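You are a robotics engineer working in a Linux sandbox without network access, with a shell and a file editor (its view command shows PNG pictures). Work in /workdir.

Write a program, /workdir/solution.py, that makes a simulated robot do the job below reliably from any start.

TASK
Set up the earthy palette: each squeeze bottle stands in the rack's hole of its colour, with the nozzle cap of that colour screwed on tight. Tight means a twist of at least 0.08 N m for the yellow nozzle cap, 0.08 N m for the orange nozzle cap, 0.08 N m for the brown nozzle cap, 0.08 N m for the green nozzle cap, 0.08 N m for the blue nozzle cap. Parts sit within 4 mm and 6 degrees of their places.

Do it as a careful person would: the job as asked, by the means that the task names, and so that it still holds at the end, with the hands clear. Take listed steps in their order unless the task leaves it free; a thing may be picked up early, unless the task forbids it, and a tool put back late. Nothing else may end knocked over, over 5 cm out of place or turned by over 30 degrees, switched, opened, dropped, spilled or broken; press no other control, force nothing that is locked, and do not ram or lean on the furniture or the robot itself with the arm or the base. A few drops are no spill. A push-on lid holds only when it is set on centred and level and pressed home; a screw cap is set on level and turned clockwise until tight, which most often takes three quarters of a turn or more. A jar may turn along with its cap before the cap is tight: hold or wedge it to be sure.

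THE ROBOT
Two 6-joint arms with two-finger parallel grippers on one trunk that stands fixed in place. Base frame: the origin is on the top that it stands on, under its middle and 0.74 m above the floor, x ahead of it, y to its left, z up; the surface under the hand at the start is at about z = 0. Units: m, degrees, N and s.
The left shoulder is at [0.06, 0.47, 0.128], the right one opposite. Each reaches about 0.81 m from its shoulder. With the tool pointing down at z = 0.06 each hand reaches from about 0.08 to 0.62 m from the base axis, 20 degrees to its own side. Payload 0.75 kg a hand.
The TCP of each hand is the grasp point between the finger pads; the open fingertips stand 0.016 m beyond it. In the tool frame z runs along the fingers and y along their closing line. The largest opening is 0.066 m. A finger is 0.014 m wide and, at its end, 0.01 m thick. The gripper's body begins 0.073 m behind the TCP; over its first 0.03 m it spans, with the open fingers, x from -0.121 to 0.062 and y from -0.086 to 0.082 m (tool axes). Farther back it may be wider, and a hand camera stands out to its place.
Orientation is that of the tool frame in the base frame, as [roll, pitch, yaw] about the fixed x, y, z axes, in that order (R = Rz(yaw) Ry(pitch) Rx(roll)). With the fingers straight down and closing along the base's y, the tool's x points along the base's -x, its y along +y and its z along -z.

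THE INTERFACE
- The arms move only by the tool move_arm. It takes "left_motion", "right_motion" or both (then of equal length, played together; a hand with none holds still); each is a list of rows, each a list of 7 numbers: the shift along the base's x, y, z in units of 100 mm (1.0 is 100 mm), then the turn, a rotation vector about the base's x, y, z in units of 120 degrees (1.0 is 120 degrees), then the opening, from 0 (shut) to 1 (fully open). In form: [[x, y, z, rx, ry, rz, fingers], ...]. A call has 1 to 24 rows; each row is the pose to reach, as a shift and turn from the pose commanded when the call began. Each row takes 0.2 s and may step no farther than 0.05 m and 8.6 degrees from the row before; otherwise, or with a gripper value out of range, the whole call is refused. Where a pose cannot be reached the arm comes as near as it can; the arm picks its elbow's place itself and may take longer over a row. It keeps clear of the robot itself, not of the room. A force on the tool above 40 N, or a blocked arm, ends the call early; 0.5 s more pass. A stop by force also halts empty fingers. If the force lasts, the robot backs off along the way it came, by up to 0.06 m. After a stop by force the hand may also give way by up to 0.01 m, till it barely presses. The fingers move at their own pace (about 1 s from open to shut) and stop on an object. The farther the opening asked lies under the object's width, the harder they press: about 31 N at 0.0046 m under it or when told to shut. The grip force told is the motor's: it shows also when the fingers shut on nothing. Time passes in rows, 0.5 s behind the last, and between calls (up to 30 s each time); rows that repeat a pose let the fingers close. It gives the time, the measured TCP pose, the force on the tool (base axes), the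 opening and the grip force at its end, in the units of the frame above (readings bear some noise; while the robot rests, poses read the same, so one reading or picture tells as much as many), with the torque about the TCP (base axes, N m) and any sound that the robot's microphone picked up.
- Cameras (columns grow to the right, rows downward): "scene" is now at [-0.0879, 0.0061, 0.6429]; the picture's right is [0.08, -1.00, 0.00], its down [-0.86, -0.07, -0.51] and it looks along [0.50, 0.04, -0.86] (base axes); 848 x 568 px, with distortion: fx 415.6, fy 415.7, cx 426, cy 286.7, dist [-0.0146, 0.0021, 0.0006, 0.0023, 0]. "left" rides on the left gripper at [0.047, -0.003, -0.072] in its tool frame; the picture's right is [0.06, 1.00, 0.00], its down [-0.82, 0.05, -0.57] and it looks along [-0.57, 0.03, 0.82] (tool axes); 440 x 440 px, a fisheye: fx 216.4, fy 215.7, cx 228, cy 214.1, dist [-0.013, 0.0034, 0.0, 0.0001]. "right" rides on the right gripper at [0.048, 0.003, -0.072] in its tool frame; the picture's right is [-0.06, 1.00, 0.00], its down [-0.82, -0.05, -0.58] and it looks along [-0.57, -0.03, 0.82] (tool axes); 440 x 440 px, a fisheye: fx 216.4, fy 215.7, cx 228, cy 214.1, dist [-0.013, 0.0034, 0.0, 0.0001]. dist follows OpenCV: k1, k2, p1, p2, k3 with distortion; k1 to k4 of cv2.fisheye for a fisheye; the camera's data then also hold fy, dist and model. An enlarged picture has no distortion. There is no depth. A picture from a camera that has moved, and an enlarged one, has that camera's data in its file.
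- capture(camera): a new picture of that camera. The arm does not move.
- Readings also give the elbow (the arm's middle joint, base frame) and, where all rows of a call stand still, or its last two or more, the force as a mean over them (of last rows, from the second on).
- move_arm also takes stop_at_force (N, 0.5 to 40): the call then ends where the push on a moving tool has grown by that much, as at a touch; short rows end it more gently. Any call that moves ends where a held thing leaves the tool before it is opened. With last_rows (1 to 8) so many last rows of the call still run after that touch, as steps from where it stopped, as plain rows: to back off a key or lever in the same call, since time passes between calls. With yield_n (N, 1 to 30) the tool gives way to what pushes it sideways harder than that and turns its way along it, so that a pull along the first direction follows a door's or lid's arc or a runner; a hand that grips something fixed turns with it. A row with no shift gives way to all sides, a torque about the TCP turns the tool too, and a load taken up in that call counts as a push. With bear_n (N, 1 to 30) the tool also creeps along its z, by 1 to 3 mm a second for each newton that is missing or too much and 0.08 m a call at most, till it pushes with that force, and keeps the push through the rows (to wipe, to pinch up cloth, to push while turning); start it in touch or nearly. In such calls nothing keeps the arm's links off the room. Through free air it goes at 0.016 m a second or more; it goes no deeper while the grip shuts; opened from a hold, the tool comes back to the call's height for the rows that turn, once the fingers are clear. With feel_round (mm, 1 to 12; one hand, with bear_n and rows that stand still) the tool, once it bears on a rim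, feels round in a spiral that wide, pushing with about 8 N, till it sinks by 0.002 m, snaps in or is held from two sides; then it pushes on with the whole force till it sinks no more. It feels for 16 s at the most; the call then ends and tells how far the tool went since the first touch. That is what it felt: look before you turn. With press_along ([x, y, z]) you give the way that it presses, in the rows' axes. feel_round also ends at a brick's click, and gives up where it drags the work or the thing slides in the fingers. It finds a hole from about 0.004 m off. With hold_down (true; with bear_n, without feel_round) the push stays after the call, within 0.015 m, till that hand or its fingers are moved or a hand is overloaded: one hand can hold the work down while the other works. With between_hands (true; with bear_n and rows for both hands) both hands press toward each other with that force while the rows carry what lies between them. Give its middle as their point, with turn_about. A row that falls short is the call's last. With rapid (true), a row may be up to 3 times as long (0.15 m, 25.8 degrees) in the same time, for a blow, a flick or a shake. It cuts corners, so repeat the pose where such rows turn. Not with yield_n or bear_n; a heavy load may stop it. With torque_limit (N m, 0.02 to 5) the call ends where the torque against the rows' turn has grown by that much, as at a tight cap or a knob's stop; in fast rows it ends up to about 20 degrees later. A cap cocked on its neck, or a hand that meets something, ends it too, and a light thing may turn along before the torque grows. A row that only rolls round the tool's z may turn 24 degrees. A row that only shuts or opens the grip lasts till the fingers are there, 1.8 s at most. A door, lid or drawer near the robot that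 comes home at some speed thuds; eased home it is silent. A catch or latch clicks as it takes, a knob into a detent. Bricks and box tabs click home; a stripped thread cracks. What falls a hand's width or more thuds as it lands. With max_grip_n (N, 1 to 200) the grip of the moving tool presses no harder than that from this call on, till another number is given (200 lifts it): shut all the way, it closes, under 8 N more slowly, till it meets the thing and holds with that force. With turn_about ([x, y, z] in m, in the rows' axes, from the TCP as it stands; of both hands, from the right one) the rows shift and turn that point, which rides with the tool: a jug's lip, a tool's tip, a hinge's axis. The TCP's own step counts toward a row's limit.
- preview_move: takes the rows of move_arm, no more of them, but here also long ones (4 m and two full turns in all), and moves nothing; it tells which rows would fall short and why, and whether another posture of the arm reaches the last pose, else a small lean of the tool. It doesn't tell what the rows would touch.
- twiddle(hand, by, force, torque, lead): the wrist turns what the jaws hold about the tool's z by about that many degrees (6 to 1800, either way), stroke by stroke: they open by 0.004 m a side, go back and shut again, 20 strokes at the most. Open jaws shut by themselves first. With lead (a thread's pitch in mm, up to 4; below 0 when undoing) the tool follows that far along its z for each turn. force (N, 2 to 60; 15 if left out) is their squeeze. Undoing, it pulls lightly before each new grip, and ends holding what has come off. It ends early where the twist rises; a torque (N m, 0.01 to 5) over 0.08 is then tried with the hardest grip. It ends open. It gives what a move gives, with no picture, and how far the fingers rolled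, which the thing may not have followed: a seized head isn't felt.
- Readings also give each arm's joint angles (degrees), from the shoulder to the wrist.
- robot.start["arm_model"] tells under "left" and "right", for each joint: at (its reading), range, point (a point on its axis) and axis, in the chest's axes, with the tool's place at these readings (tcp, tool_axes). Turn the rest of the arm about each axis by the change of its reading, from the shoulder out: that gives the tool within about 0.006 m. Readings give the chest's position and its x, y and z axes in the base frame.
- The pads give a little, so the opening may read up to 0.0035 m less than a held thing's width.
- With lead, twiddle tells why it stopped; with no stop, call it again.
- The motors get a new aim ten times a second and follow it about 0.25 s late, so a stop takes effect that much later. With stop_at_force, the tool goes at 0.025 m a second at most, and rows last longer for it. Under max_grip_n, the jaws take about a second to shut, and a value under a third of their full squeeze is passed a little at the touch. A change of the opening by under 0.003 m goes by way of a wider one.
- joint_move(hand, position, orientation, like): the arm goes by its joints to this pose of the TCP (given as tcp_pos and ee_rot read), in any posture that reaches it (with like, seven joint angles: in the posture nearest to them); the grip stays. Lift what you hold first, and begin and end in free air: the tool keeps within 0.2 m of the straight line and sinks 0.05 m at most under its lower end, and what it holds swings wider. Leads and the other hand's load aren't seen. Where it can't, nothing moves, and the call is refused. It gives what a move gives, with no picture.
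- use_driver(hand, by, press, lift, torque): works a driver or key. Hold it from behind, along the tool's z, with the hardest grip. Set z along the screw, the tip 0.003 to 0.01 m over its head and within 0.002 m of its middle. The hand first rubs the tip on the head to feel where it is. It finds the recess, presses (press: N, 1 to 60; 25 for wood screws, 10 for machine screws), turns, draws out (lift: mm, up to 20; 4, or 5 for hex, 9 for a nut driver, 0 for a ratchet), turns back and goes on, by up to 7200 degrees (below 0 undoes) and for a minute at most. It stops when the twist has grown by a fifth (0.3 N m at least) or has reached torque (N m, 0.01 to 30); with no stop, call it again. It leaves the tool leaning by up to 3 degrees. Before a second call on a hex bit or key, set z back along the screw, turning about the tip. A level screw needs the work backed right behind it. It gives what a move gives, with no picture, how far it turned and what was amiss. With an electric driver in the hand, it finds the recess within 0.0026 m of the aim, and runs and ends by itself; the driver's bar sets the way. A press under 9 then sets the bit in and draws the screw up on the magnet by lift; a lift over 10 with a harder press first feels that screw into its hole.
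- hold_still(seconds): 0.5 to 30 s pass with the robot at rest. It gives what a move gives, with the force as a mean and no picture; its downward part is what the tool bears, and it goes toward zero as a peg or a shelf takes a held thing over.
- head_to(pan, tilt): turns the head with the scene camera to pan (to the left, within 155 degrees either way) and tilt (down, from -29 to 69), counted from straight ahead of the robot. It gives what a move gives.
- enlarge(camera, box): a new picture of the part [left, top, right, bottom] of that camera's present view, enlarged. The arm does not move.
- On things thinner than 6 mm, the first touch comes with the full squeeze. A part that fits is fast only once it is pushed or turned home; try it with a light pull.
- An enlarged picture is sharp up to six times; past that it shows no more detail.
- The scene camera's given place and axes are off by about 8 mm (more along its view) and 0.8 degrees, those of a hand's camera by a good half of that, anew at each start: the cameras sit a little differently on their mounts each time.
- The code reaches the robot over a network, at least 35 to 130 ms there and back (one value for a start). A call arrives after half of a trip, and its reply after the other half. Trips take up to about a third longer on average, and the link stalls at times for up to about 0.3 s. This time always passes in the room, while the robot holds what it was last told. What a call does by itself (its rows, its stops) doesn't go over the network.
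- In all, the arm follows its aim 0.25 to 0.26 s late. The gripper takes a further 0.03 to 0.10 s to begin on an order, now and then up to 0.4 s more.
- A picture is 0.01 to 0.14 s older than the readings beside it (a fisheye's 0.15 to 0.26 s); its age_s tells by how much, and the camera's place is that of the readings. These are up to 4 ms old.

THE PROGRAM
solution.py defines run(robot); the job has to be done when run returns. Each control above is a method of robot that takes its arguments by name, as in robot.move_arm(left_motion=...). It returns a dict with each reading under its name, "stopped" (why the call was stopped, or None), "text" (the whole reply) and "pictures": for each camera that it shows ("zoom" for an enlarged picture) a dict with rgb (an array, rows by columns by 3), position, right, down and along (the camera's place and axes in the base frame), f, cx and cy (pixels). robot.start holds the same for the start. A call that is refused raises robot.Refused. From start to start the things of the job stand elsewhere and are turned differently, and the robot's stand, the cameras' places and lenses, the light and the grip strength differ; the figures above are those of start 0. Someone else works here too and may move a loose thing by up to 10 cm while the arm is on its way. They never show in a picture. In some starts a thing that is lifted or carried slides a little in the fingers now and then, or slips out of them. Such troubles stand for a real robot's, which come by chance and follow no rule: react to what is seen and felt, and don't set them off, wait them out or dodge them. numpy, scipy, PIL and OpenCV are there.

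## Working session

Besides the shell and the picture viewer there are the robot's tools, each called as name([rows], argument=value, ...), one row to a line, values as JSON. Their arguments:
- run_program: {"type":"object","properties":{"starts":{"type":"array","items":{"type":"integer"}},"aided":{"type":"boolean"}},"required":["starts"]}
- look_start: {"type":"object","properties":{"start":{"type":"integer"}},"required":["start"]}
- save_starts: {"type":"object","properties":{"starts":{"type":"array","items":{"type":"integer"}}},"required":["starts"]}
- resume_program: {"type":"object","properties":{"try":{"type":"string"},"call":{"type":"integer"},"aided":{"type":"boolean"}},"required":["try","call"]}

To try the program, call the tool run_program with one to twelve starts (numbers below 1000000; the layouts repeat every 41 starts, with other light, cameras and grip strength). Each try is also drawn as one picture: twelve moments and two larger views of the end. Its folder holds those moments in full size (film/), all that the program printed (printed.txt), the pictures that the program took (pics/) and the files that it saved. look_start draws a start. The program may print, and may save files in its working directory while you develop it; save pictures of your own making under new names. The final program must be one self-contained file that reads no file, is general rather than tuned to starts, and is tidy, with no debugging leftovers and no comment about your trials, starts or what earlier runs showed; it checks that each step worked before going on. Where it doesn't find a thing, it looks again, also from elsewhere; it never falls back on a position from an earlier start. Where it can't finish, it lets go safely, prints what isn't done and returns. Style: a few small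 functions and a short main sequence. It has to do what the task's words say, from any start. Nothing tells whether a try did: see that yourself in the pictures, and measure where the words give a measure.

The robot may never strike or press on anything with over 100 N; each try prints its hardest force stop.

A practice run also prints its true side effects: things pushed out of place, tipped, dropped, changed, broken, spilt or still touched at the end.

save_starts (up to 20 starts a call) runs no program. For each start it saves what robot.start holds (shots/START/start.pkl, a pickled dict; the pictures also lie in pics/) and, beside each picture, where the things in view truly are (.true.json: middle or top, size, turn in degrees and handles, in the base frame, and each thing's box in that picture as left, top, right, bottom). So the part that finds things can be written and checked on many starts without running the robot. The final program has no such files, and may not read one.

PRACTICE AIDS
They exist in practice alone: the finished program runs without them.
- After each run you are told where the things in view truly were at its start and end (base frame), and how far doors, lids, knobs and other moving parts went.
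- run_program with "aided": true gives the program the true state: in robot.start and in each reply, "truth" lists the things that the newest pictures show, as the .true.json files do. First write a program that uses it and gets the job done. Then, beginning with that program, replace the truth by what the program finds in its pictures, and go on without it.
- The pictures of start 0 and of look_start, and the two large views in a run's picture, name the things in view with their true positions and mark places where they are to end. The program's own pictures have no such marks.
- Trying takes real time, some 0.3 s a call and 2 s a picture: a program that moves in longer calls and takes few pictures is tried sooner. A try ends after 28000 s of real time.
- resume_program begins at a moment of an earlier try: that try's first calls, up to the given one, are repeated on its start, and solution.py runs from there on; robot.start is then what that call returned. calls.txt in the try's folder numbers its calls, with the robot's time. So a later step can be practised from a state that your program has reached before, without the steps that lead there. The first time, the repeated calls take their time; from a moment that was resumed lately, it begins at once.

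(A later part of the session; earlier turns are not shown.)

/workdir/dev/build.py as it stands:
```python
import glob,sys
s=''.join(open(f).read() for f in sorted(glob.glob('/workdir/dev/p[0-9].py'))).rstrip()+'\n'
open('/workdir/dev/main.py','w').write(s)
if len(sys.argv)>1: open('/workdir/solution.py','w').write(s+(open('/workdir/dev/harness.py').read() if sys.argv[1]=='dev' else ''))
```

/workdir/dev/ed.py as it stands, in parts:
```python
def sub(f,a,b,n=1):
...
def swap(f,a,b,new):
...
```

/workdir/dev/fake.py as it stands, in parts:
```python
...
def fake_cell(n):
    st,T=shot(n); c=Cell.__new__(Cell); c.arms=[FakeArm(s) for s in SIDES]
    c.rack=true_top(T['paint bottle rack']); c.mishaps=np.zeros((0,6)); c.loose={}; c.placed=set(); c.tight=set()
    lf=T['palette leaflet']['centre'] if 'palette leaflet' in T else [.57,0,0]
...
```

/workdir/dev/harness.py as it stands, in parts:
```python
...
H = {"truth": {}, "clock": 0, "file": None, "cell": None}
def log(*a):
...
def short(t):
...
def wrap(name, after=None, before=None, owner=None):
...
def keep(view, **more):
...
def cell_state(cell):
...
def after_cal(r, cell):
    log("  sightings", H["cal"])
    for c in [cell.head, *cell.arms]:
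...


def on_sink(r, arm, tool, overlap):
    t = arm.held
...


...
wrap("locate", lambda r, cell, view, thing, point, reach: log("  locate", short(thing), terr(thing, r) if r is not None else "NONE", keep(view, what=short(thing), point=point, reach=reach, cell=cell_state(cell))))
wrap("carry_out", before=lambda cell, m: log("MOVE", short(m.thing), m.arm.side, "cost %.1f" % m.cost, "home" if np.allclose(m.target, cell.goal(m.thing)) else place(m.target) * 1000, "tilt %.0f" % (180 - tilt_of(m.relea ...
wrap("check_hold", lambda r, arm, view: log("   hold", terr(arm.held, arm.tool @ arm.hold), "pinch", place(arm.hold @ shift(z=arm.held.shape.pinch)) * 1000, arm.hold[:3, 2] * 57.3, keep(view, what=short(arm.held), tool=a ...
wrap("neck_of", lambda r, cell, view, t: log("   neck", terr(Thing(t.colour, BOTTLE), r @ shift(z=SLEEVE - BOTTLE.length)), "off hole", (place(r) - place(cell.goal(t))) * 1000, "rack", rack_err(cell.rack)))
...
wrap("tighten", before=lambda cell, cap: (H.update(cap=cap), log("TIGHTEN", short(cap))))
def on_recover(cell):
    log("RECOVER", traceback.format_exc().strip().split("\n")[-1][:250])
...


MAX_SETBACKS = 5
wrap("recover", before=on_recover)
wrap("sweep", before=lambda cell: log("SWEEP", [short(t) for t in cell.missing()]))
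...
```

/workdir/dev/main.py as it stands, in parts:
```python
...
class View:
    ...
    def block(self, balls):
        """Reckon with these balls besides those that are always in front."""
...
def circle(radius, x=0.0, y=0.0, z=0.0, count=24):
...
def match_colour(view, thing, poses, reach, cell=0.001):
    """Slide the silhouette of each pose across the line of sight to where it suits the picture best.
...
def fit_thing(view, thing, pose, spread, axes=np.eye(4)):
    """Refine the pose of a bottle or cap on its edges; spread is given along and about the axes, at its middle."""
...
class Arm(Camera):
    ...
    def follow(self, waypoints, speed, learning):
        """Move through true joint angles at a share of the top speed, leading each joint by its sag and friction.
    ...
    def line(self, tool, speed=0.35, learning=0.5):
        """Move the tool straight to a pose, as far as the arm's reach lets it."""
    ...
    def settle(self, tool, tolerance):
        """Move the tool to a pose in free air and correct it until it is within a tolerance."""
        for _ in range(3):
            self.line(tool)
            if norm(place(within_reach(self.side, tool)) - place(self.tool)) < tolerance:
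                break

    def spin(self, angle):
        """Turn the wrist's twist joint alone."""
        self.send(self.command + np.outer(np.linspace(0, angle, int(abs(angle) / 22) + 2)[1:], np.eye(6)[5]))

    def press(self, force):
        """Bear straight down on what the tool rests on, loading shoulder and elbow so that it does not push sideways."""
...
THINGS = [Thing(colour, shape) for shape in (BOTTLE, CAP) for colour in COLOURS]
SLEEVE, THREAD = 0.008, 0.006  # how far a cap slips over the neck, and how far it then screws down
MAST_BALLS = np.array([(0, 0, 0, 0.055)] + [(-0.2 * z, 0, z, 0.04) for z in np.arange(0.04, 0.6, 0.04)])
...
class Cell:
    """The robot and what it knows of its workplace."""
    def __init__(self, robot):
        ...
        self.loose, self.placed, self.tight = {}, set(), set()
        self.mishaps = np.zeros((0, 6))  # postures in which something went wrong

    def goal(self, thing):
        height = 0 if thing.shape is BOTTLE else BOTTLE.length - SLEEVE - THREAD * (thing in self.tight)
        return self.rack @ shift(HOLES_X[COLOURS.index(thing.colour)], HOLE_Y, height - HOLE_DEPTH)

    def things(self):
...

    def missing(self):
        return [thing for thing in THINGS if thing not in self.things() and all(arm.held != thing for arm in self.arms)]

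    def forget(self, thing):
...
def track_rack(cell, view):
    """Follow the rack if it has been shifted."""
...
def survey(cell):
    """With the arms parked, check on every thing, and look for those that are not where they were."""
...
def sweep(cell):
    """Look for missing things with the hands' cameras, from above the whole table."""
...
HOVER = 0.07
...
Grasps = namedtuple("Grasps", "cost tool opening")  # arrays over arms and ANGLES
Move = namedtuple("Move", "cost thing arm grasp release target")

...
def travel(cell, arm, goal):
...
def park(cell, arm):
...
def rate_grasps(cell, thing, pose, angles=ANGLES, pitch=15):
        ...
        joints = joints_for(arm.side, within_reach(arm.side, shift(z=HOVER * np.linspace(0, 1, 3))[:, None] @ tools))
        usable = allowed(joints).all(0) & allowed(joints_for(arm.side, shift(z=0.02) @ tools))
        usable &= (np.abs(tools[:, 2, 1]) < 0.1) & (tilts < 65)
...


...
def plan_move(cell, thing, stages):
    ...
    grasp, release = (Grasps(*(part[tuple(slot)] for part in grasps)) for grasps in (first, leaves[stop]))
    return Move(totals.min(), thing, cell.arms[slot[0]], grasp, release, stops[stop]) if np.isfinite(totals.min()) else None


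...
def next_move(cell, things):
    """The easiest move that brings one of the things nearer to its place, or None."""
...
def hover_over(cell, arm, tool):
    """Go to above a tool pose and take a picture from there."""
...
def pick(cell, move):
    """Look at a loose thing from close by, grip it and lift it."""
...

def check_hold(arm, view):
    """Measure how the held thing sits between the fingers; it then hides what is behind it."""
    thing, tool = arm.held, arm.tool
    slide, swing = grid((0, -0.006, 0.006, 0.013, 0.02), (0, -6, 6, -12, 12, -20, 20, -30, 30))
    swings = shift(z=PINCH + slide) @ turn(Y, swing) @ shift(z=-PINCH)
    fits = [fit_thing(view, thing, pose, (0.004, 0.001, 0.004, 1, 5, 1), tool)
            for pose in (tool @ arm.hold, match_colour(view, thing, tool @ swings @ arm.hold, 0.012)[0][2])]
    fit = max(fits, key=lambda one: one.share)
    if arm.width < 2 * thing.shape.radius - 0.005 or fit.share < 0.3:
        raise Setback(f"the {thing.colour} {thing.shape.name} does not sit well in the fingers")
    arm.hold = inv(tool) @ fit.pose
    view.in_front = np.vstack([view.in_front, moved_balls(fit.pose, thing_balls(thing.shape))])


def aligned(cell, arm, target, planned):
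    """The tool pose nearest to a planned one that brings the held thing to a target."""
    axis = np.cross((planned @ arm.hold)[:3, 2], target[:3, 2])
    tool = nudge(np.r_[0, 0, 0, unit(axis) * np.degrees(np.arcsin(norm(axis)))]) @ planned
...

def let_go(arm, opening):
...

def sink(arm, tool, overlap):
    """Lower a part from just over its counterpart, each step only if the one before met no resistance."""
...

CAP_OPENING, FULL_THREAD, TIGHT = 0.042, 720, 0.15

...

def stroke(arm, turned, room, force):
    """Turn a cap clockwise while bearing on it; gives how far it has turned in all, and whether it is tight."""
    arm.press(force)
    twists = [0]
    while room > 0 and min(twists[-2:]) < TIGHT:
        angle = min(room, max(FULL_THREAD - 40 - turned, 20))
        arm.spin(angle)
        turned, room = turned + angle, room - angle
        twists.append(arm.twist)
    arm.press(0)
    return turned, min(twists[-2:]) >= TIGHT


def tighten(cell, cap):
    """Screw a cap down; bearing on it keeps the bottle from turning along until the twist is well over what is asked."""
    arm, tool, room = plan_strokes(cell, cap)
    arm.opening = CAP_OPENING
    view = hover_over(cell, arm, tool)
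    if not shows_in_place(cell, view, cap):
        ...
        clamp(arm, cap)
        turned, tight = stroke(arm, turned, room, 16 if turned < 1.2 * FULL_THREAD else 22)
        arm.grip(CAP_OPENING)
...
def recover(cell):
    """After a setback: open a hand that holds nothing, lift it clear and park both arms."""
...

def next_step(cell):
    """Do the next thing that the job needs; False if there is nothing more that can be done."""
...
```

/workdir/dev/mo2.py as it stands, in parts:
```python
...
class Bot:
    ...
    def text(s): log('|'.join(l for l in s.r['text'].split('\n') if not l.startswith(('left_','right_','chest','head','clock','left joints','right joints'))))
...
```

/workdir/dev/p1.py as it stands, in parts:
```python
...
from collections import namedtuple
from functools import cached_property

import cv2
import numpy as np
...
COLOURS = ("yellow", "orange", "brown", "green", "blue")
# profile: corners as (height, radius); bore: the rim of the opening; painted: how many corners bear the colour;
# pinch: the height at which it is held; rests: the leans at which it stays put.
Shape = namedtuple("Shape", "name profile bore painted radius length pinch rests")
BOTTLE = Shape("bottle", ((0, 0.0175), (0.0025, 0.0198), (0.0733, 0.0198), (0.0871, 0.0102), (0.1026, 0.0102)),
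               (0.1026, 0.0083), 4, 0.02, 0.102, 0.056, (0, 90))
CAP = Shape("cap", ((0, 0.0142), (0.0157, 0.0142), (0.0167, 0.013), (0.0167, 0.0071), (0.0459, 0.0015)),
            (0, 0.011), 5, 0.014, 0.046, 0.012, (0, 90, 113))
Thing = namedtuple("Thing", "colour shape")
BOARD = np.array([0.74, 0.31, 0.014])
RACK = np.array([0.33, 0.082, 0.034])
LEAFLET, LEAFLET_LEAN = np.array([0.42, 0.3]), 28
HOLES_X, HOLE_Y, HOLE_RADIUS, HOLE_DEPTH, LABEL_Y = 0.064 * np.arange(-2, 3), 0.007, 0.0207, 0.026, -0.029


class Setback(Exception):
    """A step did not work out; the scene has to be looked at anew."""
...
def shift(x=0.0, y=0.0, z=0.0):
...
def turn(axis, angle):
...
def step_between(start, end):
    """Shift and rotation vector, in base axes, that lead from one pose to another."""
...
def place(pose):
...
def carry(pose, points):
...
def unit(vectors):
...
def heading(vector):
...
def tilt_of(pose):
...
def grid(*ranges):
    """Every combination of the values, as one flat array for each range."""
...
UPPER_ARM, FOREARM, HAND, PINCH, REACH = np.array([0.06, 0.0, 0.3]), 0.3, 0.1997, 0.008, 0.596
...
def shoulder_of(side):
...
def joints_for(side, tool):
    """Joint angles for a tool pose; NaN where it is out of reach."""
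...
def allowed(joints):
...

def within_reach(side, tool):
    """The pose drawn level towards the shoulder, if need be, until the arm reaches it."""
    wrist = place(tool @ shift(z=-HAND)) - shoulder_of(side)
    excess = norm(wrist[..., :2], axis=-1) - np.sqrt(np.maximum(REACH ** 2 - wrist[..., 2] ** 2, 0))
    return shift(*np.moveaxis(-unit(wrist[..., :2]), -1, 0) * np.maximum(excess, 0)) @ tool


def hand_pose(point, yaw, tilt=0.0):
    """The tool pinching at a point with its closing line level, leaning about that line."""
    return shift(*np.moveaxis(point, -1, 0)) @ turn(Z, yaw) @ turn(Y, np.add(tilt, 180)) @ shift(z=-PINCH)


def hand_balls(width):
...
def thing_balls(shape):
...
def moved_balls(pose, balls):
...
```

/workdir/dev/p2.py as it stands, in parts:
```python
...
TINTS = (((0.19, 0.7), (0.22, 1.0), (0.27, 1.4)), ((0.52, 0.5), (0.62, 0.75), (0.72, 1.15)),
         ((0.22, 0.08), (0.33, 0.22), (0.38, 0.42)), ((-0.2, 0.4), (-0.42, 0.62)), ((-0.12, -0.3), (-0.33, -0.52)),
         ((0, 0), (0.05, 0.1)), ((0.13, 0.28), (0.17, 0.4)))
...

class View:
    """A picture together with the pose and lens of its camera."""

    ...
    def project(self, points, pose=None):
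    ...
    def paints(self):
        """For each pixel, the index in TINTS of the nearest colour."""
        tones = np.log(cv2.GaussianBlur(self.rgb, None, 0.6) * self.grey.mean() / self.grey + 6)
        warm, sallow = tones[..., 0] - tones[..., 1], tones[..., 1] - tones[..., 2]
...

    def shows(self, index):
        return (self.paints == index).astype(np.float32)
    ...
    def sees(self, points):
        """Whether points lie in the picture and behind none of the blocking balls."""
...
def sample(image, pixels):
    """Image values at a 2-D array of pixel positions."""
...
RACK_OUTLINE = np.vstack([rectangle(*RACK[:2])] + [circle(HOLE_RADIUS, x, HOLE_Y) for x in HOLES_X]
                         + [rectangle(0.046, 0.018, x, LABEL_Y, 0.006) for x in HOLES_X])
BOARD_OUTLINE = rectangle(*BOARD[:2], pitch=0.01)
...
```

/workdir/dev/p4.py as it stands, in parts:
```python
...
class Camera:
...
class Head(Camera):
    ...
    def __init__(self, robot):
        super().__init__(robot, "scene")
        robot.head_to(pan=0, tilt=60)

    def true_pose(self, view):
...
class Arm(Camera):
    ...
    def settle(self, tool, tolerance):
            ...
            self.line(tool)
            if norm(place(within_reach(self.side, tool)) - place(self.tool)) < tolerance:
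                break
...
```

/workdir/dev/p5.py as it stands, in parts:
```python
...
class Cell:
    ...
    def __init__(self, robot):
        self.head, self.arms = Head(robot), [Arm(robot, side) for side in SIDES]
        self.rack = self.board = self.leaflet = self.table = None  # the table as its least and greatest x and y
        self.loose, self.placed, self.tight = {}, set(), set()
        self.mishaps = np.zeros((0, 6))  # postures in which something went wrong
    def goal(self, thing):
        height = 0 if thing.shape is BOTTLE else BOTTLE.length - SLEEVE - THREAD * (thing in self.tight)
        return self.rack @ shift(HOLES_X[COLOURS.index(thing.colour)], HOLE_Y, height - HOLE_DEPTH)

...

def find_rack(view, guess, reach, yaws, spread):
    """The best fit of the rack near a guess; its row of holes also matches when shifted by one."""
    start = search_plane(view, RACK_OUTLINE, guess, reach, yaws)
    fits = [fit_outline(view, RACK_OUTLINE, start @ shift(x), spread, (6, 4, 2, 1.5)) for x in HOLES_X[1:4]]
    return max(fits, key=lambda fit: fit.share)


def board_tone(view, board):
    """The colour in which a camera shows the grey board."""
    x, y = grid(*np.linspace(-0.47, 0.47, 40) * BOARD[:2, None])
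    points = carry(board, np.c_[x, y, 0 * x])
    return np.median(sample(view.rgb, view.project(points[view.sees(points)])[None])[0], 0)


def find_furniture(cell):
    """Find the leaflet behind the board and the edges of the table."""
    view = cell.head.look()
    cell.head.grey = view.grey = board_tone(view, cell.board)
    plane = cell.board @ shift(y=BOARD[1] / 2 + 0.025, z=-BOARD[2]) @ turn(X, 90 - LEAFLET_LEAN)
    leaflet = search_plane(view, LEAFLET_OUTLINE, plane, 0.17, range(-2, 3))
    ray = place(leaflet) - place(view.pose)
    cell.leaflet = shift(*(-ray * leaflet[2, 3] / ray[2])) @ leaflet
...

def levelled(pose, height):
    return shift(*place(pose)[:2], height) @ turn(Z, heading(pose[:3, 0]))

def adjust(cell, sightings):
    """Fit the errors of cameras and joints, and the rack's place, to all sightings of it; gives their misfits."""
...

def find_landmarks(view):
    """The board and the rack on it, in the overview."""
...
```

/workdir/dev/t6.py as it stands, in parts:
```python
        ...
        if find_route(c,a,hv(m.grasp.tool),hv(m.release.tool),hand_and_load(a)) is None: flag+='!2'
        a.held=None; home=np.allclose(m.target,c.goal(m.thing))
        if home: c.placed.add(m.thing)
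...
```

```bash
cd /workdir/dev; cat > e1.py <<'EOF'
from ed import *
swap('p1.py','def within_reach','def hand_pose','''def within_reach(side, tool):
    """The pose leaned about the TCP, if need be, until the arm reaches it."""
    out, back = place(tool) - shoulder_of(side), -tool[..., :3, 2]
    far, axis = norm(out, axis=-1), unit(np.cross(out, back))
    least, given = np.arccos(np.clip([(REACH ** 2 - far ** 2 - HAND ** 2) / (2 * far * HAND), (unit(out) * back).sum(-1)], -1, 1))
    lean = Rotation.from_rotvec((axis * np.maximum(least - given, 0)[..., None]).reshape(-1, 3)).as_matrix()
    leaned = tool.copy()
    leaned[..., :3, :3] = lean.reshape(far.shape + (3, 3)) @ tool[..., :3, :3]
    return leaned


''')
sub('p4.py','norm(place(within_reach(self.side, tool)) - place(self.tool))','norm(place(tool) - place(self.tool))')
sub('p2.py','''class View:
    """A picture together''','''def tint_gaps(rgb, grey):
    """How far colours lie from each entry of TINTS."""
    tones = np.log(rgb * grey.mean() / grey + 6)
    warm, sallow = tones[..., 0] - tones[..., 1], tones[..., 1] - tones[..., 2]
    return np.array([np.min([4 * (warm - u) ** 2 + (sallow - v) ** 2 for u, v in tints], 0) for tints in TINTS])


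class View:
    """A picture together''')
swap('p2.py','        tones = np.log(cv2.GaussianBlur','    def shows','''        return tint_gaps(cv2.GaussianBlur(self.rgb, None, 0.6), self.grey).argmin(0).astype(np.uint8)

''')
swap('p5.py','def find_rack','def find_furniture','''def find_rack(view, guess, reach, yaws, spread):
    """The best fit of the rack near a guess; its row of holes also matches when shifted by one."""
    start = search_plane(view, RACK_OUTLINE, guess, reach, yaws)
    fits = [fit_outline(view, RACK_OUTLINE, start @ shift(x), spread, (6, 4, 2, 1.5)) for x in HOLES_X[np.abs(HOLES_X) < reach]]
    return max(fits, key=lambda fit: fit.share)


def tone_of(view, plane, size):
    """The colour in which a picture shows most of a rectangle."""
    x, y = grid(*np.linspace(-0.47, 0.47, 40) * np.array(size)[:2, None])
    points = carry(plane, np.c_[x, y, 0 * x])
    return np.median(sample(view.rgb, view.project(points[view.sees(points)])[None])[0], 0)


def read_labels(cell, view):
    """The place of each colour's hole along the rack."""
    tones = np.array([tone_of(view, cell.rack @ shift(x, LABEL_Y), LABEL - 0.006) for x in HOLES_X])
    return dict(zip(COLOURS, HOLES_X[linear_sum_assignment(tint_gaps(tones, cell.head.grey)[:len(COLOURS)])[1]]))


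''')
sub('p5.py','''    """Find the leaflet behind the board and the edges of the table."""
    view = cell.head.look()
    cell.head.grey = view.grey = board_tone(view, cell.board)
''','''    """Find the grey board, the leaflet behind it and the edges of the table."""
    view = cell.head.look()
    board = search_plane(view, BOARD_OUTLINE, shift(0.3, 0, BOARD[2]) @ turn(Z, -90), 0.15, range(-8, 9))
    cell.board = fit_outline(view, BOARD_OUTLINE, board, FLAT, (3, 2)).pose
    cell.head.grey = view.grey = tone_of(view, cell.board, BOARD)
''')
sub('p5.py','HOLES_X[COLOURS.index(thing.colour)]','self.holes[thing.colour]')
sub('p5.py','''        self.rack = self.board = self.leaflet = self.table = None  # the table as its least and greatest x and y
''','''        self.rack = self.holes = self.board = self.leaflet = None
        self.table = None  # its least and greatest x and y
''')
sub('p1.py','''HOLES_X, HOLE_Y, HOLE_RADIUS, HOLE_DEPTH, LABEL_Y = 0.064 * np.arange(-2, 3), 0.007, 0.0207, 0.026, -0.029
''','''HOLES_X, HOLE_Y, HOLE_RADIUS, HOLE_DEPTH = 0.064 * np.arange(-2, 3), 0.007, 0.0207, 0.026
LABEL, LABEL_Y = np.array([0.046, 0.018]), -0.029
''')
sub('p2.py','rectangle(0.046, 0.018, x,','rectangle(*LABEL, x,')
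swap('p5.py','def find_landmarks',None,'''def sight(cell, sightings, camera, view, guess):
    """Add a picture of the rack to the calibration, if it agrees with those before."""
    fit = fit_outline(view, RACK_OUTLINE, guess, FREE, (10, 6, 4, 2, 1.5))
    if fit.share > 0.45 and adjust(cell, sightings + [(camera, view, fit)]).max() < 6:
        sightings.append((camera, view, fit))
        return True
    if not sightings:
        raise Setback("the rack is not to be seen")
    adjust(cell, sightings)
    return False


def calibrate_hand(cell, sightings, arm):
    """Take the hand's camera round the rack."""
    tones = []
    for joints in viewpoints(cell, arm, 10):
        travel(cell, arm, joints)
        view = arm.look()
        if sight(cell, sightings, arm, view, cell.rack if tones else find_rack(view, cell.rack, 0.035, range(-8, 9, 2), FREE).pose):
            tones.append(tone_of(view, cell.board, BOARD))
        if len(tones) == 6:
            break
    park(cell, arm)
    if len(tones) < 4:
        raise Setback(f"the {arm.side} hand's pictures of the rack do not agree")
    arm.grey = np.median(tones, 0)


def calibrate(cell):
    """Learn how cameras and joints truly sit, from pictures of the rack."""
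    for camera in (cell.head, *cell.arms):
        camera.errors = 0 * camera.DOUBT
    cell.head.aim_anew()
    rack = find_rack(cell.head.look(), shift(0.3, 0, BOARD[2] + RACK[2]), 0.3, np.arange(0, 360, 2.5), FREE).pose
    cell.rack, sightings = shift(*place(rack)[:2], BOARD[2] + RACK[2]) @ turn(Z, heading(rack[:3, 0])), []
    close_up = cell.head.close_up(place(rack), 0.19)
    sight(cell, sightings, cell.head, close_up, rack)
    find_furniture(cell)
    for arm in cell.arms:
        calibrate_hand(cell, sightings, arm)
    find_furniture(cell)
    close_up.pose = cell.head.true_pose(close_up)
    cell.holes = read_labels(cell, close_up)


''')
swap('p5.py','def levelled','def adjust','')
sub('p4.py','''        robot.head_to(pan=0, tilt=60)
''','''        self.pans = cycle((0, 8, -8))

    def aim_anew(self):
        self.robot.head_to(pan=next(self.pans), tilt=60)
''')
sub('p1.py','from functools import cached_property\n','from functools import cached_property\nfrom itertools import cycle\n')
sub('fake.py','c.mishaps=np.zeros((0,6))','c.mishaps=np.zeros((0,6)); c.holes=dict(zip(COLOURS,HOLES_X))',0)
EOF
python e1.py; python build.py
cat > t14.py <<'EOF'
from fake import *
import sys
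# rack search + labels on start pictures
for n in range(30):
    c,T,st=fake_cell(n); v=View(st['pictures']['scene']); tr=c.rack
    f=find_rack(v,shift(.3,0,.048),.3,np.arange(0,360,2.5),FREE); c.rack=f.pose
    b=search_plane(v,BOARD_OUTLINE,shift(0.3,0,BOARD[2])@turn(Z,-90),.15,range(-8,9)); b=fit_outline(v,BOARD_OUTLINE,b,FLAT,(3,2)).pose
    class Hd: grey=tone_of(v,b,BOARD)
    c.head=Hd; h=read_labels(c,v); tones=np.array([tone_of(v,c.rack@shift(x,LABEL_Y),LABEL-.006) for x in HOLES_X]); G=tint_gaps(tones,Hd.grey)[:5]
    import itertools
    costs=sorted(G[range(5),list(p)].sum() for p in itertools.permutations(range(5)))
    print(n,'%.2f'%f.share,(step_between(tr,f.pose)*[1e3,1e3,1e3,1,1,1]).round(0),np.allclose(list(h.values()),HOLES_X),np.round(costs[:2],2),(place(b)-place(c.board))[:2]*1000//1,tones[:3].round().ravel())
EOF
OMP_NUM_THREADS=1 python t14.py
```

```text
0 0.73 [-3. 11. 10.  1.  0.  0.] True [0.3  0.99] [ 0. 23.] [144. 105.  33. 201. 126.  77. 152. 123. 102.]
1 0.73 [ 5. 10. -4.  0. -1.  1.] True [0.45 1.02] [ 2. 10.] [187. 136.  45. 237. 152.  99. 176. 139. 117.]
2 0.78 [-0.  6. -2.  1.  0.  0.] True [0.22 0.92] [-3.  6.] [160. 122.  43. 201. 126.  77. 140. 113.  97.]
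3 0.79 [-6.  5.  0.  1. -0. -0.] True [0.89 1.17] [-6.  7.] [222. 181.  81. 250. 184. 126. 206. 159. 133.]
4 0.75 [-9.  5. 18. -1. -1.  0.] True [0.51 1.02] [ -4. -10.] [196. 150.  54. 240. 159. 101. 171. 132. 104.]
5 0.74 [ 1.  6. 13.  0. -1.  1.] True [0.32 0.96] [5. 0.] [195. 152.  55. 240. 158. 100. 175. 146. 124.]
6 0.75 [-26.   3.  -5.   0.   1.  -1.] True [0.36 0.94] [-31.   1.] [181. 146.  58. 228. 160. 110. 162. 140. 126.]
7 0.77 [ 5. -6.  3. -0. -0. -0.] True [0.22 0.94] [ 5. -7.] [125.  95.  28. 176. 113.  66. 128. 107.  87.]
8 0.80 [-8.  0. -1. -0.  1. -0.] True [0.36 1.02] [-14.   1.] [194. 148.  49. 238. 153.  95. 155. 125. 103.]
9 0.74 [ -0.   8. -12.   0.   1.  -0.] True [0.36 1.01] [-9.  1.] [182. 132.  43. 235. 146.  90. 166. 132. 110.]
10 0.80 [-11.  -2.  16.   0.   0.   1.] True [0.23 0.96] [ -7. -12.] [155. 109.  32. 206. 121.  68. 142. 109.  84.]
11 0.74 [-7.  4. 14. -0.  0.  0.] True [0.25 0.93] [-2. -5.] [164. 118.  38. 228. 139.  84. 170. 133. 110.]
12 0.74 [ -0. -12.  -0.  -1.  -0.   0.] True [0.36 0.95] [ -2. -18.] [189. 136.  45. 242. 151.  92. 183. 143. 120.]
13 0.80 [ 5. -7. -7.  0. -0. -0.] True [0.28 0.96] [ 0. -3.] [171. 119.  38. 228. 131.  73. 168. 126. 100.]
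14 0.79 [ 2.  8. -6.  1. -0.  1.] True [0.22 0.95] [-3.  8.] [142. 107.  39. 165. 101.  62. 112.  91.  80.]
15 0.75 [-13.   6.   5.  -0.   0.   1.] True [0.29 0.98] [-12.   2.] [170. 123.  40. 220. 132.  78. 158. 125. 101.]
16 0.77 [  1.   9. -13.   0.  -1.  -0.] True [0.28 0.96] [-10.   0.] [164. 126.  45. 208. 134.  87. 146. 121. 107.]
17 0.81 [  1.   0. -10.   0.   0.   0.] True [0.32 0.95] [-7. -4.] [132.  98.  34. 180. 113.  70. 126. 101.  86.]
18 0.77 [ -9. -16.   1.  -0.   0.  -0.] True [0.26 0.97] [ -9. -20.] [147. 103.  32. 197. 116.  67. 136. 105.  84.]
19 0.80 [-4. 12.  9.  1.  0.  1.] True [0.34 1.  ] [-1. 14.] [203. 160.  63. 240. 156.  97. 160. 133. 110.]
20 0.79 [-1. -4. -7. -0. -0. -0.] True [0.4  1.04] [-54. -31.] [207. 153.  50. 247. 158.  98. 177. 142. 116.]
21 0.73 [-13.   5.  -4.   1.   0.  -0.] True [0.28 0.97] [-19.  10.] [149. 113.  38. 203. 130.  86. 138. 114.  99.]
22 0.81 [ 2.  6.  7.  0. -0.  1.] True [0.52 0.98] [4. 9.] [206. 155.  53. 245. 168. 102. 182. 144. 117.]
23 0.84 [10. -0.  2.  0. -0. -0.] True [0.23 0.91] [11. -2.] [138.  98.  28. 194. 116.  66. 133. 102.  82.]
24 0.78 [-2. -7. 10. -0. -0.  0.] True [0.26 0.99] [ 2. -2.] [182. 128.  41. 197. 114.  65. 162. 125. 102.]
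25 0.82 [-1.  1. -0. -0. -0.  0.] True [0.18 0.87] [-1.  1.] [143. 114.  42. 165. 107.  69. 108.  92.  82.]
26 0.79 [-5.  3. -4. -0.  0.  1.] True [0.42 1.04] [-11.  -2.] [194. 144.  47. 242. 154.  94. 167. 128. 104.]
27 0.75 [ 3. 11. -5.  1. -0.  0.] True [0.33 1.01] [-3. 10.] [169. 121.  39. 206. 123.  75. 140. 109.  88.]
28 0.79 [ -0.  -4. -13.   1.   1.   1.] True [0.24 0.95] [-14. -10.] [167. 123.  39. 220. 134.  78. 160. 129. 107.]
29 0.81 [ 3.  3. 11. -0. -1.  0.] True [0.3  0.92] [ 6. -3.] [168. 122.  37. 227. 144.  91. 155. 122.  97.]
```

```bash
cd /workdir/dev; cat > e2.py <<'EOF'
from ed import *
sub('p4.py','''        """Move the tool to a pose in free air and correct it until it is within a tolerance."""
        for _ in range(3):
            self.line(tool)
            if norm(place(tool) - place(self.tool)) < tolerance:
                break
''','''        """Move the tool to a pose in free air and correct it until it is within a tolerance."""
        for _ in range(3):
            self.line(tool)
            miss = norm(place(tool) - place(self.tool))
            if miss < tolerance:
                break
        if miss > tolerance + 0.003:
            raise Setback(f"something is in the way of the {self.side} hand")
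''')
sub('p7.py','Move = namedtuple("Move", "cost thing arm grasp release target")','Move = namedtuple("Move", "cost thing arm grasp release target final")')
sub('p7.py','return Move(totals.min(), thing, cell.arms[slot[0]], grasp, release, stops[stop]) if np.isfinite(totals.min()) else None',
 'move = Move(totals.min(), thing, cell.arms[slot[0]], grasp, release, stops[stop], stop == 0)\n    return move if np.isfinite(move.cost) else None')
sub('p7.py','allowed(joints_for(arm.side, shift(z=0.02) @ tools))','allowed(joints_for(arm.side, shift(z=shape.overlap + 0.005) @ tools))')
sub('p1.py','''# pinch: the height at which it is held; rests: the leans at which it stays put.
Shape = namedtuple("Shape", "name profile bore painted radius length pinch rests")''','''# pinch: the height at which it is held; overlap: how far it slips into or over its place; rests: the leans at which it stays put.
Shape = namedtuple("Shape", "name profile bore painted radius length pinch overlap rests")''')
sub('p1.py','0.102, 0.056, (0, 90))','0.102, 0.056, 0.026, (0, 90))')
sub('p1.py','0.046, 0.012, (0, 90, 113))','0.046, 0.012, 0.008, (0, 90, 113))')
sub('p1.py','HOLES_X, HOLE_Y, HOLE_RADIUS, HOLE_DEPTH = 0.064 * np.arange(-2, 3), 0.007, 0.0207, 0.026','HOLES_X, HOLE_Y, HOLE_RADIUS = 0.064 * np.arange(-2, 3), 0.007, 0.0207')
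sub('p5.py','''SLEEVE, THREAD = 0.008, 0.006  # how far a cap slips over the neck, and how far it then screws down''','THREAD, FULL_THREAD = 0.006, 720  # how far a cap screws down, and over what angle')
sub('p5.py','BOTTLE.length - SLEEVE - THREAD','BOTTLE.length - CAP.overlap - THREAD')
sub('p5.py','height - HOLE_DEPTH)','height - BOTTLE.overlap)')
swap('p8.py','def check_hold','def aligned','''def check_hold(arm, view):
    """Measure how the held thing sits between the fingers, where it may have slid or swung; False if that is not seen."""
    thing, tool = arm.held, arm.tool
    if arm.width < 2 * thing.shape.radius - 0.005:
        raise Setback(f"the {thing.colour} {thing.shape.name} has left the fingers")
    slide, swing = grid((0, -0.006, 0.006, 0.013, 0.02), (0, -6, 6, -12, 12, -20, 20, -30, 30))
    swings = tool @ shift(z=PINCH + slide) @ turn(Y, swing) @ shift(z=-PINCH) @ arm.hold
    guesses = [*(shift(z=-np.array([0, 0.004, 0.008])) @ tool @ arm.hold), match_colour(view, thing, swings, 0.012)[0][2]]
    fits = [fit_thing(view, thing, pose, (0.004, 0.001, 0.004, 1, 5, 1), tool) for pose in guesses]
    fit = fits[np.argmax([fit.share + bonus for fit, bonus in zip(fits, (0.06, 0.04, 0.03, 0))])]
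    if fit.share > 0.3:
        arm.hold = inv(tool) @ fit.pose
    view.in_front = np.vstack([view.in_front, moved_balls(tool @ arm.hold, thing_balls(thing.shape))])
    return fit.share > 0.3


''')
swap('p8.py','def sink','# ----','''def sink(arm, tool, target):
    """Lower a part from just over its place, each step only if the one before met no resistance; True if it went in."""
    overlap = arm.held.shape.overlap
    for depth in (0.004, 0.008, overlap + 0.001):
        arm.line(shift(z=overlap - depth) @ tool, 0.2, 0.0)
        if place(arm.tool)[2] - place(tool)[2] > overlap - depth + 0.0026 + depth / 10:
            check_hold(arm, arm.look())
            return place(arm.tool @ arm.hold)[2] - place(target)[2] < 0.4 * overlap
    return True


def neck_of(cell, view, thing):
    """Where a cap sits when it is slipped over its bottle's neck, as a picture shows that."""
    bottle = Thing(thing.colour, BOTTLE)
    view.block(cell.thing_balls(bottle))
    fit = fit_thing(view, bottle, cell.goal(bottle), (0.001, 0.001, 0.0003, 0.3, 0.3, 1))
    if fit.share < 0.4:
        raise Setback(f"the {thing.colour} bottle is not seen in its hole")
    return fit.pose @ shift(z=BOTTLE.length - CAP.overlap)


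def fit_in(cell, move):
    """Put the held bottle into its hole, or slip the held cap over its bottle's neck."""
    arm, thing, shape = move.arm, move.thing, move.thing.shape
    for attempt in range(4):
        view = hover_over(cell, arm, move.release.tool @ shift(-0.012))
        if not check_hold(arm, view):
            raise Setback(f"the {thing.colour} {shape.name} does not sit well in the fingers")
        track_rack(cell, view)
        if norm(place(cell.goal(thing)) - place(move.target)) > 0.012:
            raise Setback("the rack has been moved")
        target = cell.goal(thing) if shape is BOTTLE else neck_of(cell, view, thing)
        arm.settle(shift(z=HOVER - 0.01) @ aligned(cell, arm, target, move.release.tool), 0.003)
        for x, y in [(0, 0), *circle(0.002 if shape is BOTTLE else 0.001, count=3)[:, :2] * (-1) ** attempt]:
            tool = shift(x, y) @ aligned(cell, arm, target, move.release.tool)
            arm.settle(shift(z=shape.overlap + 0.005) @ tool, 0.001)
            if sink(arm, tool, target):
                cell.placed.add(thing)
                return let_go(arm, move.release.opening)
        arm.line(shift(z=HOVER) @ tool)
    raise Setback(f"the {thing.colour} {shape.name} did not go into its place")


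''')
sub('p8.py','CAP_OPENING, FULL_THREAD, TIGHT = 0.042, 720, 0.15','CAP_OPENING, TIGHT = 0.042, 0.14  # the twist that is aimed at leaves a margin for the wrist\'s own friction')
swap('p8.py','def stroke','def tighten','''def stroke(arm, turned, room, force):
    """Turn a cap clockwise while bearing on it; gives how far it has turned in all, and whether it is tight."""
    start, twists = arm.joints, [0, 0, 0]
    try:
        arm.press(force)
        while room > 0 and np.mean(twists[-3:]) < TIGHT:
            angle = min(room, max(FULL_THREAD - 20 - turned, 20))
            arm.spin(angle)
            turned, room = turned + angle, room - angle
            twists.append(arm.twist)
    except Setback:
        arm.follow(np.r_[start[:5], arm.joints[5]], 0.2, 0.0)  # the arm may have backed off with the bottle
        raise
    arm.press(0)
    return turned, np.mean(twists[-3:]) >= TIGHT


''')
sub('p8.py','16 if turned < 1.2 * FULL_THREAD else 22)','np.interp(turned / FULL_THREAD, (0.5, 0.85, 1.5), (15, 19, 24)))')
swap('p9.py','def next_step',None,'''def take_stock(cell):
    """Park the arms and bring what is known of the things up to date."""
    if cell.holes is None:
        calibrate(cell)
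    for arm in cell.arms:
        park(cell, arm)
    survey(cell)
    if cell.missing() and not cell.held() and cell.sweeps < 3:
        cell.sweeps += 1
        sweep(cell)


def next_step(cell):
    """Do the next thing that the job needs; False if there is nothing more that can be done."""
    slack = [thing for thing in THINGS if thing.shape is CAP and thing in cell.placed - cell.tight]
    bottles = [thing for thing in cell.loose if thing.shape is BOTTLE]
    caps = [thing for thing in cell.loose if thing.shape is CAP and Thing(thing.colour, BOTTLE) in cell.placed]
    if slack and not cell.held():
        tighten(cell, slack[0])
        return True
    move = next_move(cell, cell.held()) if cell.held() else next_move(cell, bottles) or next_move(cell, caps)
    if move is None:
        return False
    if not cell.held():
        pick(cell, move)
    (fit_in if move.final else set_down)(cell, move)
    return True


def run(robot):
    cell, setbacks, upset = Cell(robot), 0, False
    for _ in range(80):
        try:
            if upset:
                recover(cell)
            upset = False
            if setbacks > 20 and not cell.held():
                break
            take_stock(cell)
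            if not next_step(cell):
                break
        except (Setback, robot.Refused) as setback:
            print("Setback:", setback)
            setbacks, upset = setbacks + 1, True
    undone = [thing for thing in THINGS if thing not in (cell.tight if thing.shape is CAP else cell.placed)]
    print("Not done: " + ", ".join(f"{thing.colour} {thing.shape.name}" for thing in undone) if undone else "Done.")
''')
sub('p5.py','''        self.mishaps = np.zeros((0, 6))  # postures in which something went wrong
''','''        self.sweeps, self.mishaps = 0, np.zeros((0, 6))  # postures in which something went wrong
''')
sub('p5.py','''    def missing(self):
        return [thing for thing in THINGS if thing not in self.things() and all(arm.held != thing for arm in self.arms)]
''','''    def held(self):
        return [arm.held for arm in self.arms if arm.held]

    def missing(self):
        return [thing for thing in THINGS if thing not in (*self.loose, *self.placed, *self.held())]
''')
# harness
sub('harness.py','def on_sink(r, arm, tool, overlap):','def on_sink(r, arm, tool, target):')
sub('harness.py','SLEEVE','CAP.overlap')
sub('harness.py','''wrap("carry_out", before=lambda cell, m: log("MOVE", short(m.thing), m.arm.side, "cost %.1f" % m.cost, "home" if np.allclose(m.target, cell.goal(m.thing)) else place(m.target) * 1000, "tilt %.0f" % (180 - tilt_of(m.release.tool)), "real %.0f" % (time.time() - H["t0"])))''',
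'''wrap("next_move", lambda m, cell, things: m and log("MOVE", short(m.thing), m.arm.side, "cost %.1f" % m.cost, "home" if m.final else place(m.target) * 1000, "lean %.0f" % tilt_of(m.target), "tilts", np.array([-1 if cell.held() else 180 - tilt_of(m.grasp.tool), 180 - tilt_of(m.release.tool)]), "real %.0f" % (time.time() - H["t0"])))''')
sub('harness.py','''keep(view, what=short(arm.held), tool=arm.tool, hold=arm.hold, cell=cell_state(H["cell"]))))''','''r, keep(view, what=short(arm.held), tool=arm.tool, hold=arm.hold, prior=H["prior"], in_front=H["front"], cell=cell_state(H["cell"]))), before=lambda arm, view: H.update(prior=arm.hold, front=view.in_front))''')
swap('harness.py','def on_recover','MAX_SETBACKS = 5','''def on_setback(self, text):
    log("SETBACK", text[:250])
    H["setbacks"] = H.get("setbacks", 0) + 1
    if H["setbacks"] > MAX_SETBACKS:
        raise RuntimeError("too many setbacks")


''')
sub('harness.py','wrap("recover", before=on_recover)','wrap("__init__", before=on_setback, owner=Setback)\nwrap("recover", before=lambda cell: log("RECOVER"))')
sub('harness.py','''    log("  sightings", H["cal"])''','''    log("  sightings", H["cal"], "holes ok", np.allclose(list(cell.holes.values()), HOLES_X))''')
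sub('harness.py','MAX_SETBACKS = 5','MAX_SETBACKS = 7')
sub('t6.py','home=np.allclose(m.target,c.goal(m.thing))','home=m.final')
EOF
python e2.py; python build.py dev; grep -n "SLEEVE\|HOLE_DEPTH\|board_tone\|levelled" main.py; python -m pyflakes main.py 2>&1 | head
```

```text
python3.13: No module named pyflakes
```

```bash
cd /workdir/dev; (OMP_NUM_THREADS=1 nohup python t6.py 0 30 > t6.out 2>&1 &) ; sleep 20; cat t6.out
```

```text
(no output)
```

run_program(starts=[1,15,20,11,4], aided=true)

```text
start 1: the program ran to its end; ended at 853 s after 491 calls; force stops 0; side effects: none; picture: runs/032_start1/film.png
truly, at the start (base frame, m): paint bottle rack middle [0.302, -0.002, 0.031], turned -90.0 degrees; yellow squeeze bottle middle [0.389, 0.017, 0.065], turned -164.0 degrees; orange squeeze bottle middle [0.358, 0.434, 0.02], turned 0.0 degrees; brown squeeze bottle middle [0.123, 0.088, 0.051], turned -10.0 degrees; green squeeze bottle middle [0.385, 0.279, 0.065], turned 162.0 degrees; blue squeeze bottle middle [0.228, 0.399, 0.051], turned -131.0 degrees; yellow nozzle cap middle [0.197, -0.164, 0.037], turned -136.0 degrees; orange nozzle cap middle [0.415, -0.133, 0.037], turned 65.0 degrees; brown nozzle cap middle [0.18, -0.076, 0.037], turned 101.0 degrees; green nozzle cap middle [0.361, -0.199, 0.037], turned 125.0 degrees; blue nozzle cap middle [0.241, -0.347, 0.037], turned -143.0 degrees; bottle work board middle [0.309, -0.002, 0.007], turned -90.0 degrees; palette leaflet middle [0.578, -0.025, 0.133], turned -91.0 degrees
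truly, at the end (base frame, m): paint bottle rack middle [0.3, -0.002, 0.031], turned -90.0 degrees; yellow squeeze bottle middle [0.307, 0.126, 0.073], turned 159.0 degrees; orange squeeze bottle middle [0.307, 0.063, 0.073], turned -161.0 degrees; brown squeeze bottle middle [0.306, -0.003, 0.073], turned 32.0 degrees; green squeeze bottle middle [0.306, -0.067, 0.073], turned 144.0 degrees; blue squeeze bottle middle [0.306, -0.131, 0.073], turned -113.0 degrees; yellow nozzle cap middle [0.307, 0.126, 0.133], turned -129.0 degrees; orange nozzle cap middle [0.307, 0.063, 0.133], turned 122.0 degrees; brown nozzle cap middle [0.306, -0.003, 0.133], turned 68.0 degrees; green nozzle cap middle [0.306, -0.067, 0.133], turned -103.0 degrees; blue nozzle cap middle [0.306, -0.131, 0.133], turned -151.0 degrees
Setback: the left arm was stopped: stopped in row 6 (left hand): the held thing left the tool; the commanded pose is now the measured one
Done.

start 15: the program ran to its end; ended at 803 s after 463 calls; force stops 0; side effects: none; picture: runs/032_start15/film.png
truly, at the start (base frame, m): paint bottle rack middle [0.294, -0.021, 0.031], turned -91.0 degrees; yellow squeeze bottle middle [0.344, 0.29, 0.065], turned -134.0 degrees; orange squeeze bottle middle [0.153, 0.223, 0.065], turned -176.0 degrees; brown squeeze bottle middle [0.406, 0.087, 0.065], turned -61.0 degrees; green squeeze bottle middle [0.197, 0.4, 0.051], turned 36.0 degrees; blue squeeze bottle middle [0.161, 0.131, 0.065], turned -8.0 degrees; yellow nozzle cap middle [0.439, -0.037, 0.037], turned 60.0 degrees; orange nozzle cap middle [0.316, -0.312, 0.037], turned -153.0 degrees; brown nozzle cap middle [0.428, -0.215, 0.037], turned 148.0 degrees; green nozzle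 cap middle [0.162, -0.204, 0.037], turned 66.0 degrees; blue nozzle cap middle [0.212, -0.359, 0.037], turned 37.0 degrees; bottle work board middle [0.301, -0.021, 0.007], turned -91.0 degrees; palette leaflet middle [0.577, -0.002, 0.133], turned -90.0 degrees
truly, at the end (base frame, m): paint bottle rack middle [0.293, -0.022, 0.031], turned -91.0 degrees; yellow squeeze bottle middle [0.301, 0.107, 0.073], turned 154.0 degrees; orange squeeze bottle middle [0.3, 0.043, 0.073], turned -179.0 degrees; brown squeeze bottle middle [0.299, -0.022, 0.073], turned -94.0 degrees; green squeeze bottle middle [0.299, -0.087, 0.073], turned 123.0 degrees; blue squeeze bottle middle [0.298, -0.151, 0.073], turned -10.0 degrees; yellow nozzle cap middle [0.301, 0.107, 0.133], turned 90.0 degrees; orange nozzle cap middle [0.3, 0.043, 0.133], turned -77.0 degrees; brown nozzle cap middle [0.299, -0.022, 0.133], turned 144.0 degrees; green nozzle cap middle [0.299, -0.087, 0.133], turned 33.0 degrees; blue nozzle cap middle [0.298, -0.151, 0.133], turned 49.0 degrees
Setback: the left arm was stopped: out of reach
Done.

start 20: the program ran to its end; ended at 905 s after 478 calls; force stops 0; side effects: none; picture: runs/032_start20/film.png
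truly, at the start (base frame, m): paint bottle rack middle [0.306, -0.054, 0.031], turned -102.0 degrees; yellow squeeze bottle middle [0.396, 0.285, 0.065], turned 61.0 degrees; orange squeeze bottle middle [0.105, 0.052, 0.065], turned 63.0 degrees; brown squeeze bottle middle [0.162, -0.063, 0.065], turned 32.0 degrees; green squeeze bottle middle [0.139, 0.252, 0.065], turned -24.0 degrees; blue squeeze bottle middle [0.392, 0.354, 0.051], turned -147.0 degrees; yellow nozzle cap middle [0.373, -0.297, 0.037], turned -174.0 degrees; orange nozzle cap middle [0.046, -0.27, 0.011], turned -93.0 degrees; brown nozzle cap middle [0.179, -0.364, 0.037], turned -30.0 degrees; green nozzle cap middle [0.208, -0.448, 0.023], turned 155.0 degrees; blue nozzle cap middle [0.12, -0.175, 0.037], turned -11.0 degrees; orange tray middle [0.354, 0.797, 0.015], turned -90.0 degrees; folded yellow t-shirt middle [0.109, 0.739, 0.031], turned -89.0 degrees; folded yellow t-shirt middle [0.101, 0.742, 0.01], turned -91.0 degrees
truly, at the end (base frame, m): paint bottle rack middle [0.306, -0.055, 0.031], turned -102.0 degrees; yellow squeeze bottle middle [0.339, 0.07, 0.073], turned 0.0 degrees; orange squeeze bottle middle [0.327, 0.007, 0.073], turned 56.0 degrees; brown squeeze bottle middle [0.313, -0.057, 0.073], turned -15.0 degrees; green squeeze bottle middle [0.3, -0.12, 0.073], turned -41.0 degrees; blue squeeze bottle middle [0.286, -0.182, 0.073], turned 76.0 degrees; yellow nozzle cap middle [0.339, 0.07, 0.133], turned -73.0 degrees; orange nozzle cap middle [0.327, 0.007, 0.133], turned -168.0 degrees; brown nozzle cap middle [0.313, -0.057, 0.133], turned -2.0 degrees; green nozzle cap middle [0.3, -0.12, 0.133], turned -162.0 degrees; blue nozzle cap middle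 [0.286, -0.182, 0.133], turned -74.0 degrees; palette leaflet middle [0.527, -0.052, 0.133], turned -90.0 degrees
Setback: the right arm was stopped: out of reach
Done.

start 11: the program ran to its end; ended at 877 s after 482 calls; force stops 0; side effects: pb orange cap is still touched; picture: runs/032_start11/film.png
truly, at the start (base frame, m): paint bottle rack middle [0.352, -0.052, 0.031], turned -90.0 degrees; yellow squeeze bottle middle [0.368, 0.272, 0.065], turned 180.0 degrees; orange squeeze bottle middle [0.213, -0.133, 0.065], turned 167.0 degrees; brown squeeze bottle middle [0.445, 0.104, 0.065], turned 112.0 degrees; green squeeze bottle middle [0.319, 0.343, 0.051], turned 157.0 degrees; blue squeeze bottle middle [0.212, 0.177, 0.065], turned 167.0 degrees; yellow nozzle cap middle [0.571, -0.351, 0.011], turned 32.0 degrees; orange nozzle cap middle [0.49, -0.072, 0.037], turned 0.0 degrees; brown nozzle cap middle [0.301, -0.38, 0.037], turned 94.0 degrees; green nozzle cap middle [0.251, -0.439, 0.023], turned 54.0 degrees; blue nozzle cap middle [0.264, -0.228, 0.037], turned -91.0 degrees; bottle work board middle [0.359, -0.052, 0.007], turned -90.0 degrees; palette leaflet middle [0.633, -0.03, 0.133], turned -91.0 degrees
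truly, at the end (base frame, m): paint bottle rack middle [0.351, -0.053, 0.031], turned -90.0 degrees; yellow squeeze bottle middle [0.358, 0.076, 0.073], turned 177.0 degrees; orange squeeze bottle middle [0.358, 0.011, 0.073], turned 103.0 degrees; brown squeeze bottle middle [0.357, -0.054, 0.073], turned 100.0 degrees; green squeeze bottle middle [0.357, -0.117, 0.073], turned -161.0 degrees; blue squeeze bottle middle [0.357, -0.182, 0.073], turned 119.0 degrees; yellow nozzle cap middle [0.571, -0.351, 0.011], turned 32.0 degrees; orange nozzle cap middle [0.372, 0.012, 0.206], turned 101.0 degrees; brown nozzle cap middle [0.357, -0.054, 0.133], turned 110.0 degrees; green nozzle cap middle [0.357, -0.117, 0.133], turned 8.0 degrees; blue nozzle cap middle [0.357, -0.182, 0.133], turned -74.0 degrees; bottle work board middle [0.359, -0.052, 0.007], turned -90.0 degrees; palette leaflet middle [0.633, -0.03, 0.133], turned -91.0 degrees
Setback: the orange bottle is not seen in its hole
Setback: the orange bottle is not seen in its hole
Setback: the orange bottle is not seen in its hole
Setback: the orange bottle is not seen in its hole
Setback: the orange bottle is not seen in its hole
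Setback: the orange bottle is not seen in its hole
Setback: the orange bottle is not seen in its hole
CRASH RuntimeError: too many setbacks

start 4: the program ran to its end; ended at 1038 s after 599 calls; force stops 0; side effects: none; picture: runs/032_start4/film.png
truly, at the start (base frame, m): paint bottle rack middle [0.278, -0.04, 0.031], turned 104.0 degrees; yellow squeeze bottle middle [0.14, 0.117, 0.065], turned -61.0 degrees; orange squeeze bottle middle [0.385, 0.208, 0.065], turned 68.0 degrees; brown squeeze bottle middle [0.501, 0.366, 0.02], turned 92.0 degrees; green squeeze bottle middle [0.256, 0.416, 0.051], turned -102.0 degrees; blue squeeze bottle middle [0.164, 0.376, 0.051], turned -21.0 degrees; yellow nozzle cap middle [0.299, -0.441, 0.011], turned 25.0 degrees; orange nozzle cap middle [0.201, -0.354, 0.037], turned -2.0 degrees; brown nozzle cap middle [0.433, -0.337, 0.037], turned -33.0 degrees; green nozzle cap middle [0.317, -0.325, 0.037], turned -60.0 degrees; blue nozzle cap middle [0.195, -0.297, 0.037], turned 175.0 degrees; bottle work board middle [0.287, -0.014, 0.007], turned -89.0 degrees; palette leaflet middle [0.573, -0.032, 0.133], turned -90.0 degrees
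truly, at the end (base frame, m): paint bottle rack middle [0.278, -0.041, 0.031], turned 104.0 degrees; yellow squeeze bottle middle [0.302, -0.168, 0.073], turned -56.0 degrees; orange squeeze bottle middle [0.287, -0.105, 0.073], turned 54.0 degrees; brown squeeze bottle middle [0.272, -0.043, 0.073], turned -143.0 degrees; green squeeze bottle middle [0.254, 0.02, 0.073], turned 22.0 degrees; blue squeeze bottle middle [0.242, 0.082, 0.073], turned 84.0 degrees; yellow nozzle cap middle [0.302, -0.168, 0.133], turned 120.0 degrees; orange nozzle cap middle [0.287, -0.105, 0.133], turned -6.0 degrees; brown nozzle cap middle [0.272, -0.043, 0.133], turned -7.0 degrees; green nozzle cap middle [0.254, 0.02, 0.133], turned 154.0 degrees; blue nozzle cap middle [0.242, 0.082, 0.133], turned 51.0 degrees
Setback: the left arm was stopped: stopped in row 6 (left hand): the held thing left the tool; the commanded pose is now the measured one
Setback: the right arm was stopped: stopped in row 6 (right hand): the held thing left the tool; the commanded pose is now the measured one
Setback: something is in the way of the left hand
Setback: something is in the way of the left hand
Setback: the blue cap is no longer there
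Setback: the blue cap is no longer there
Done.
```

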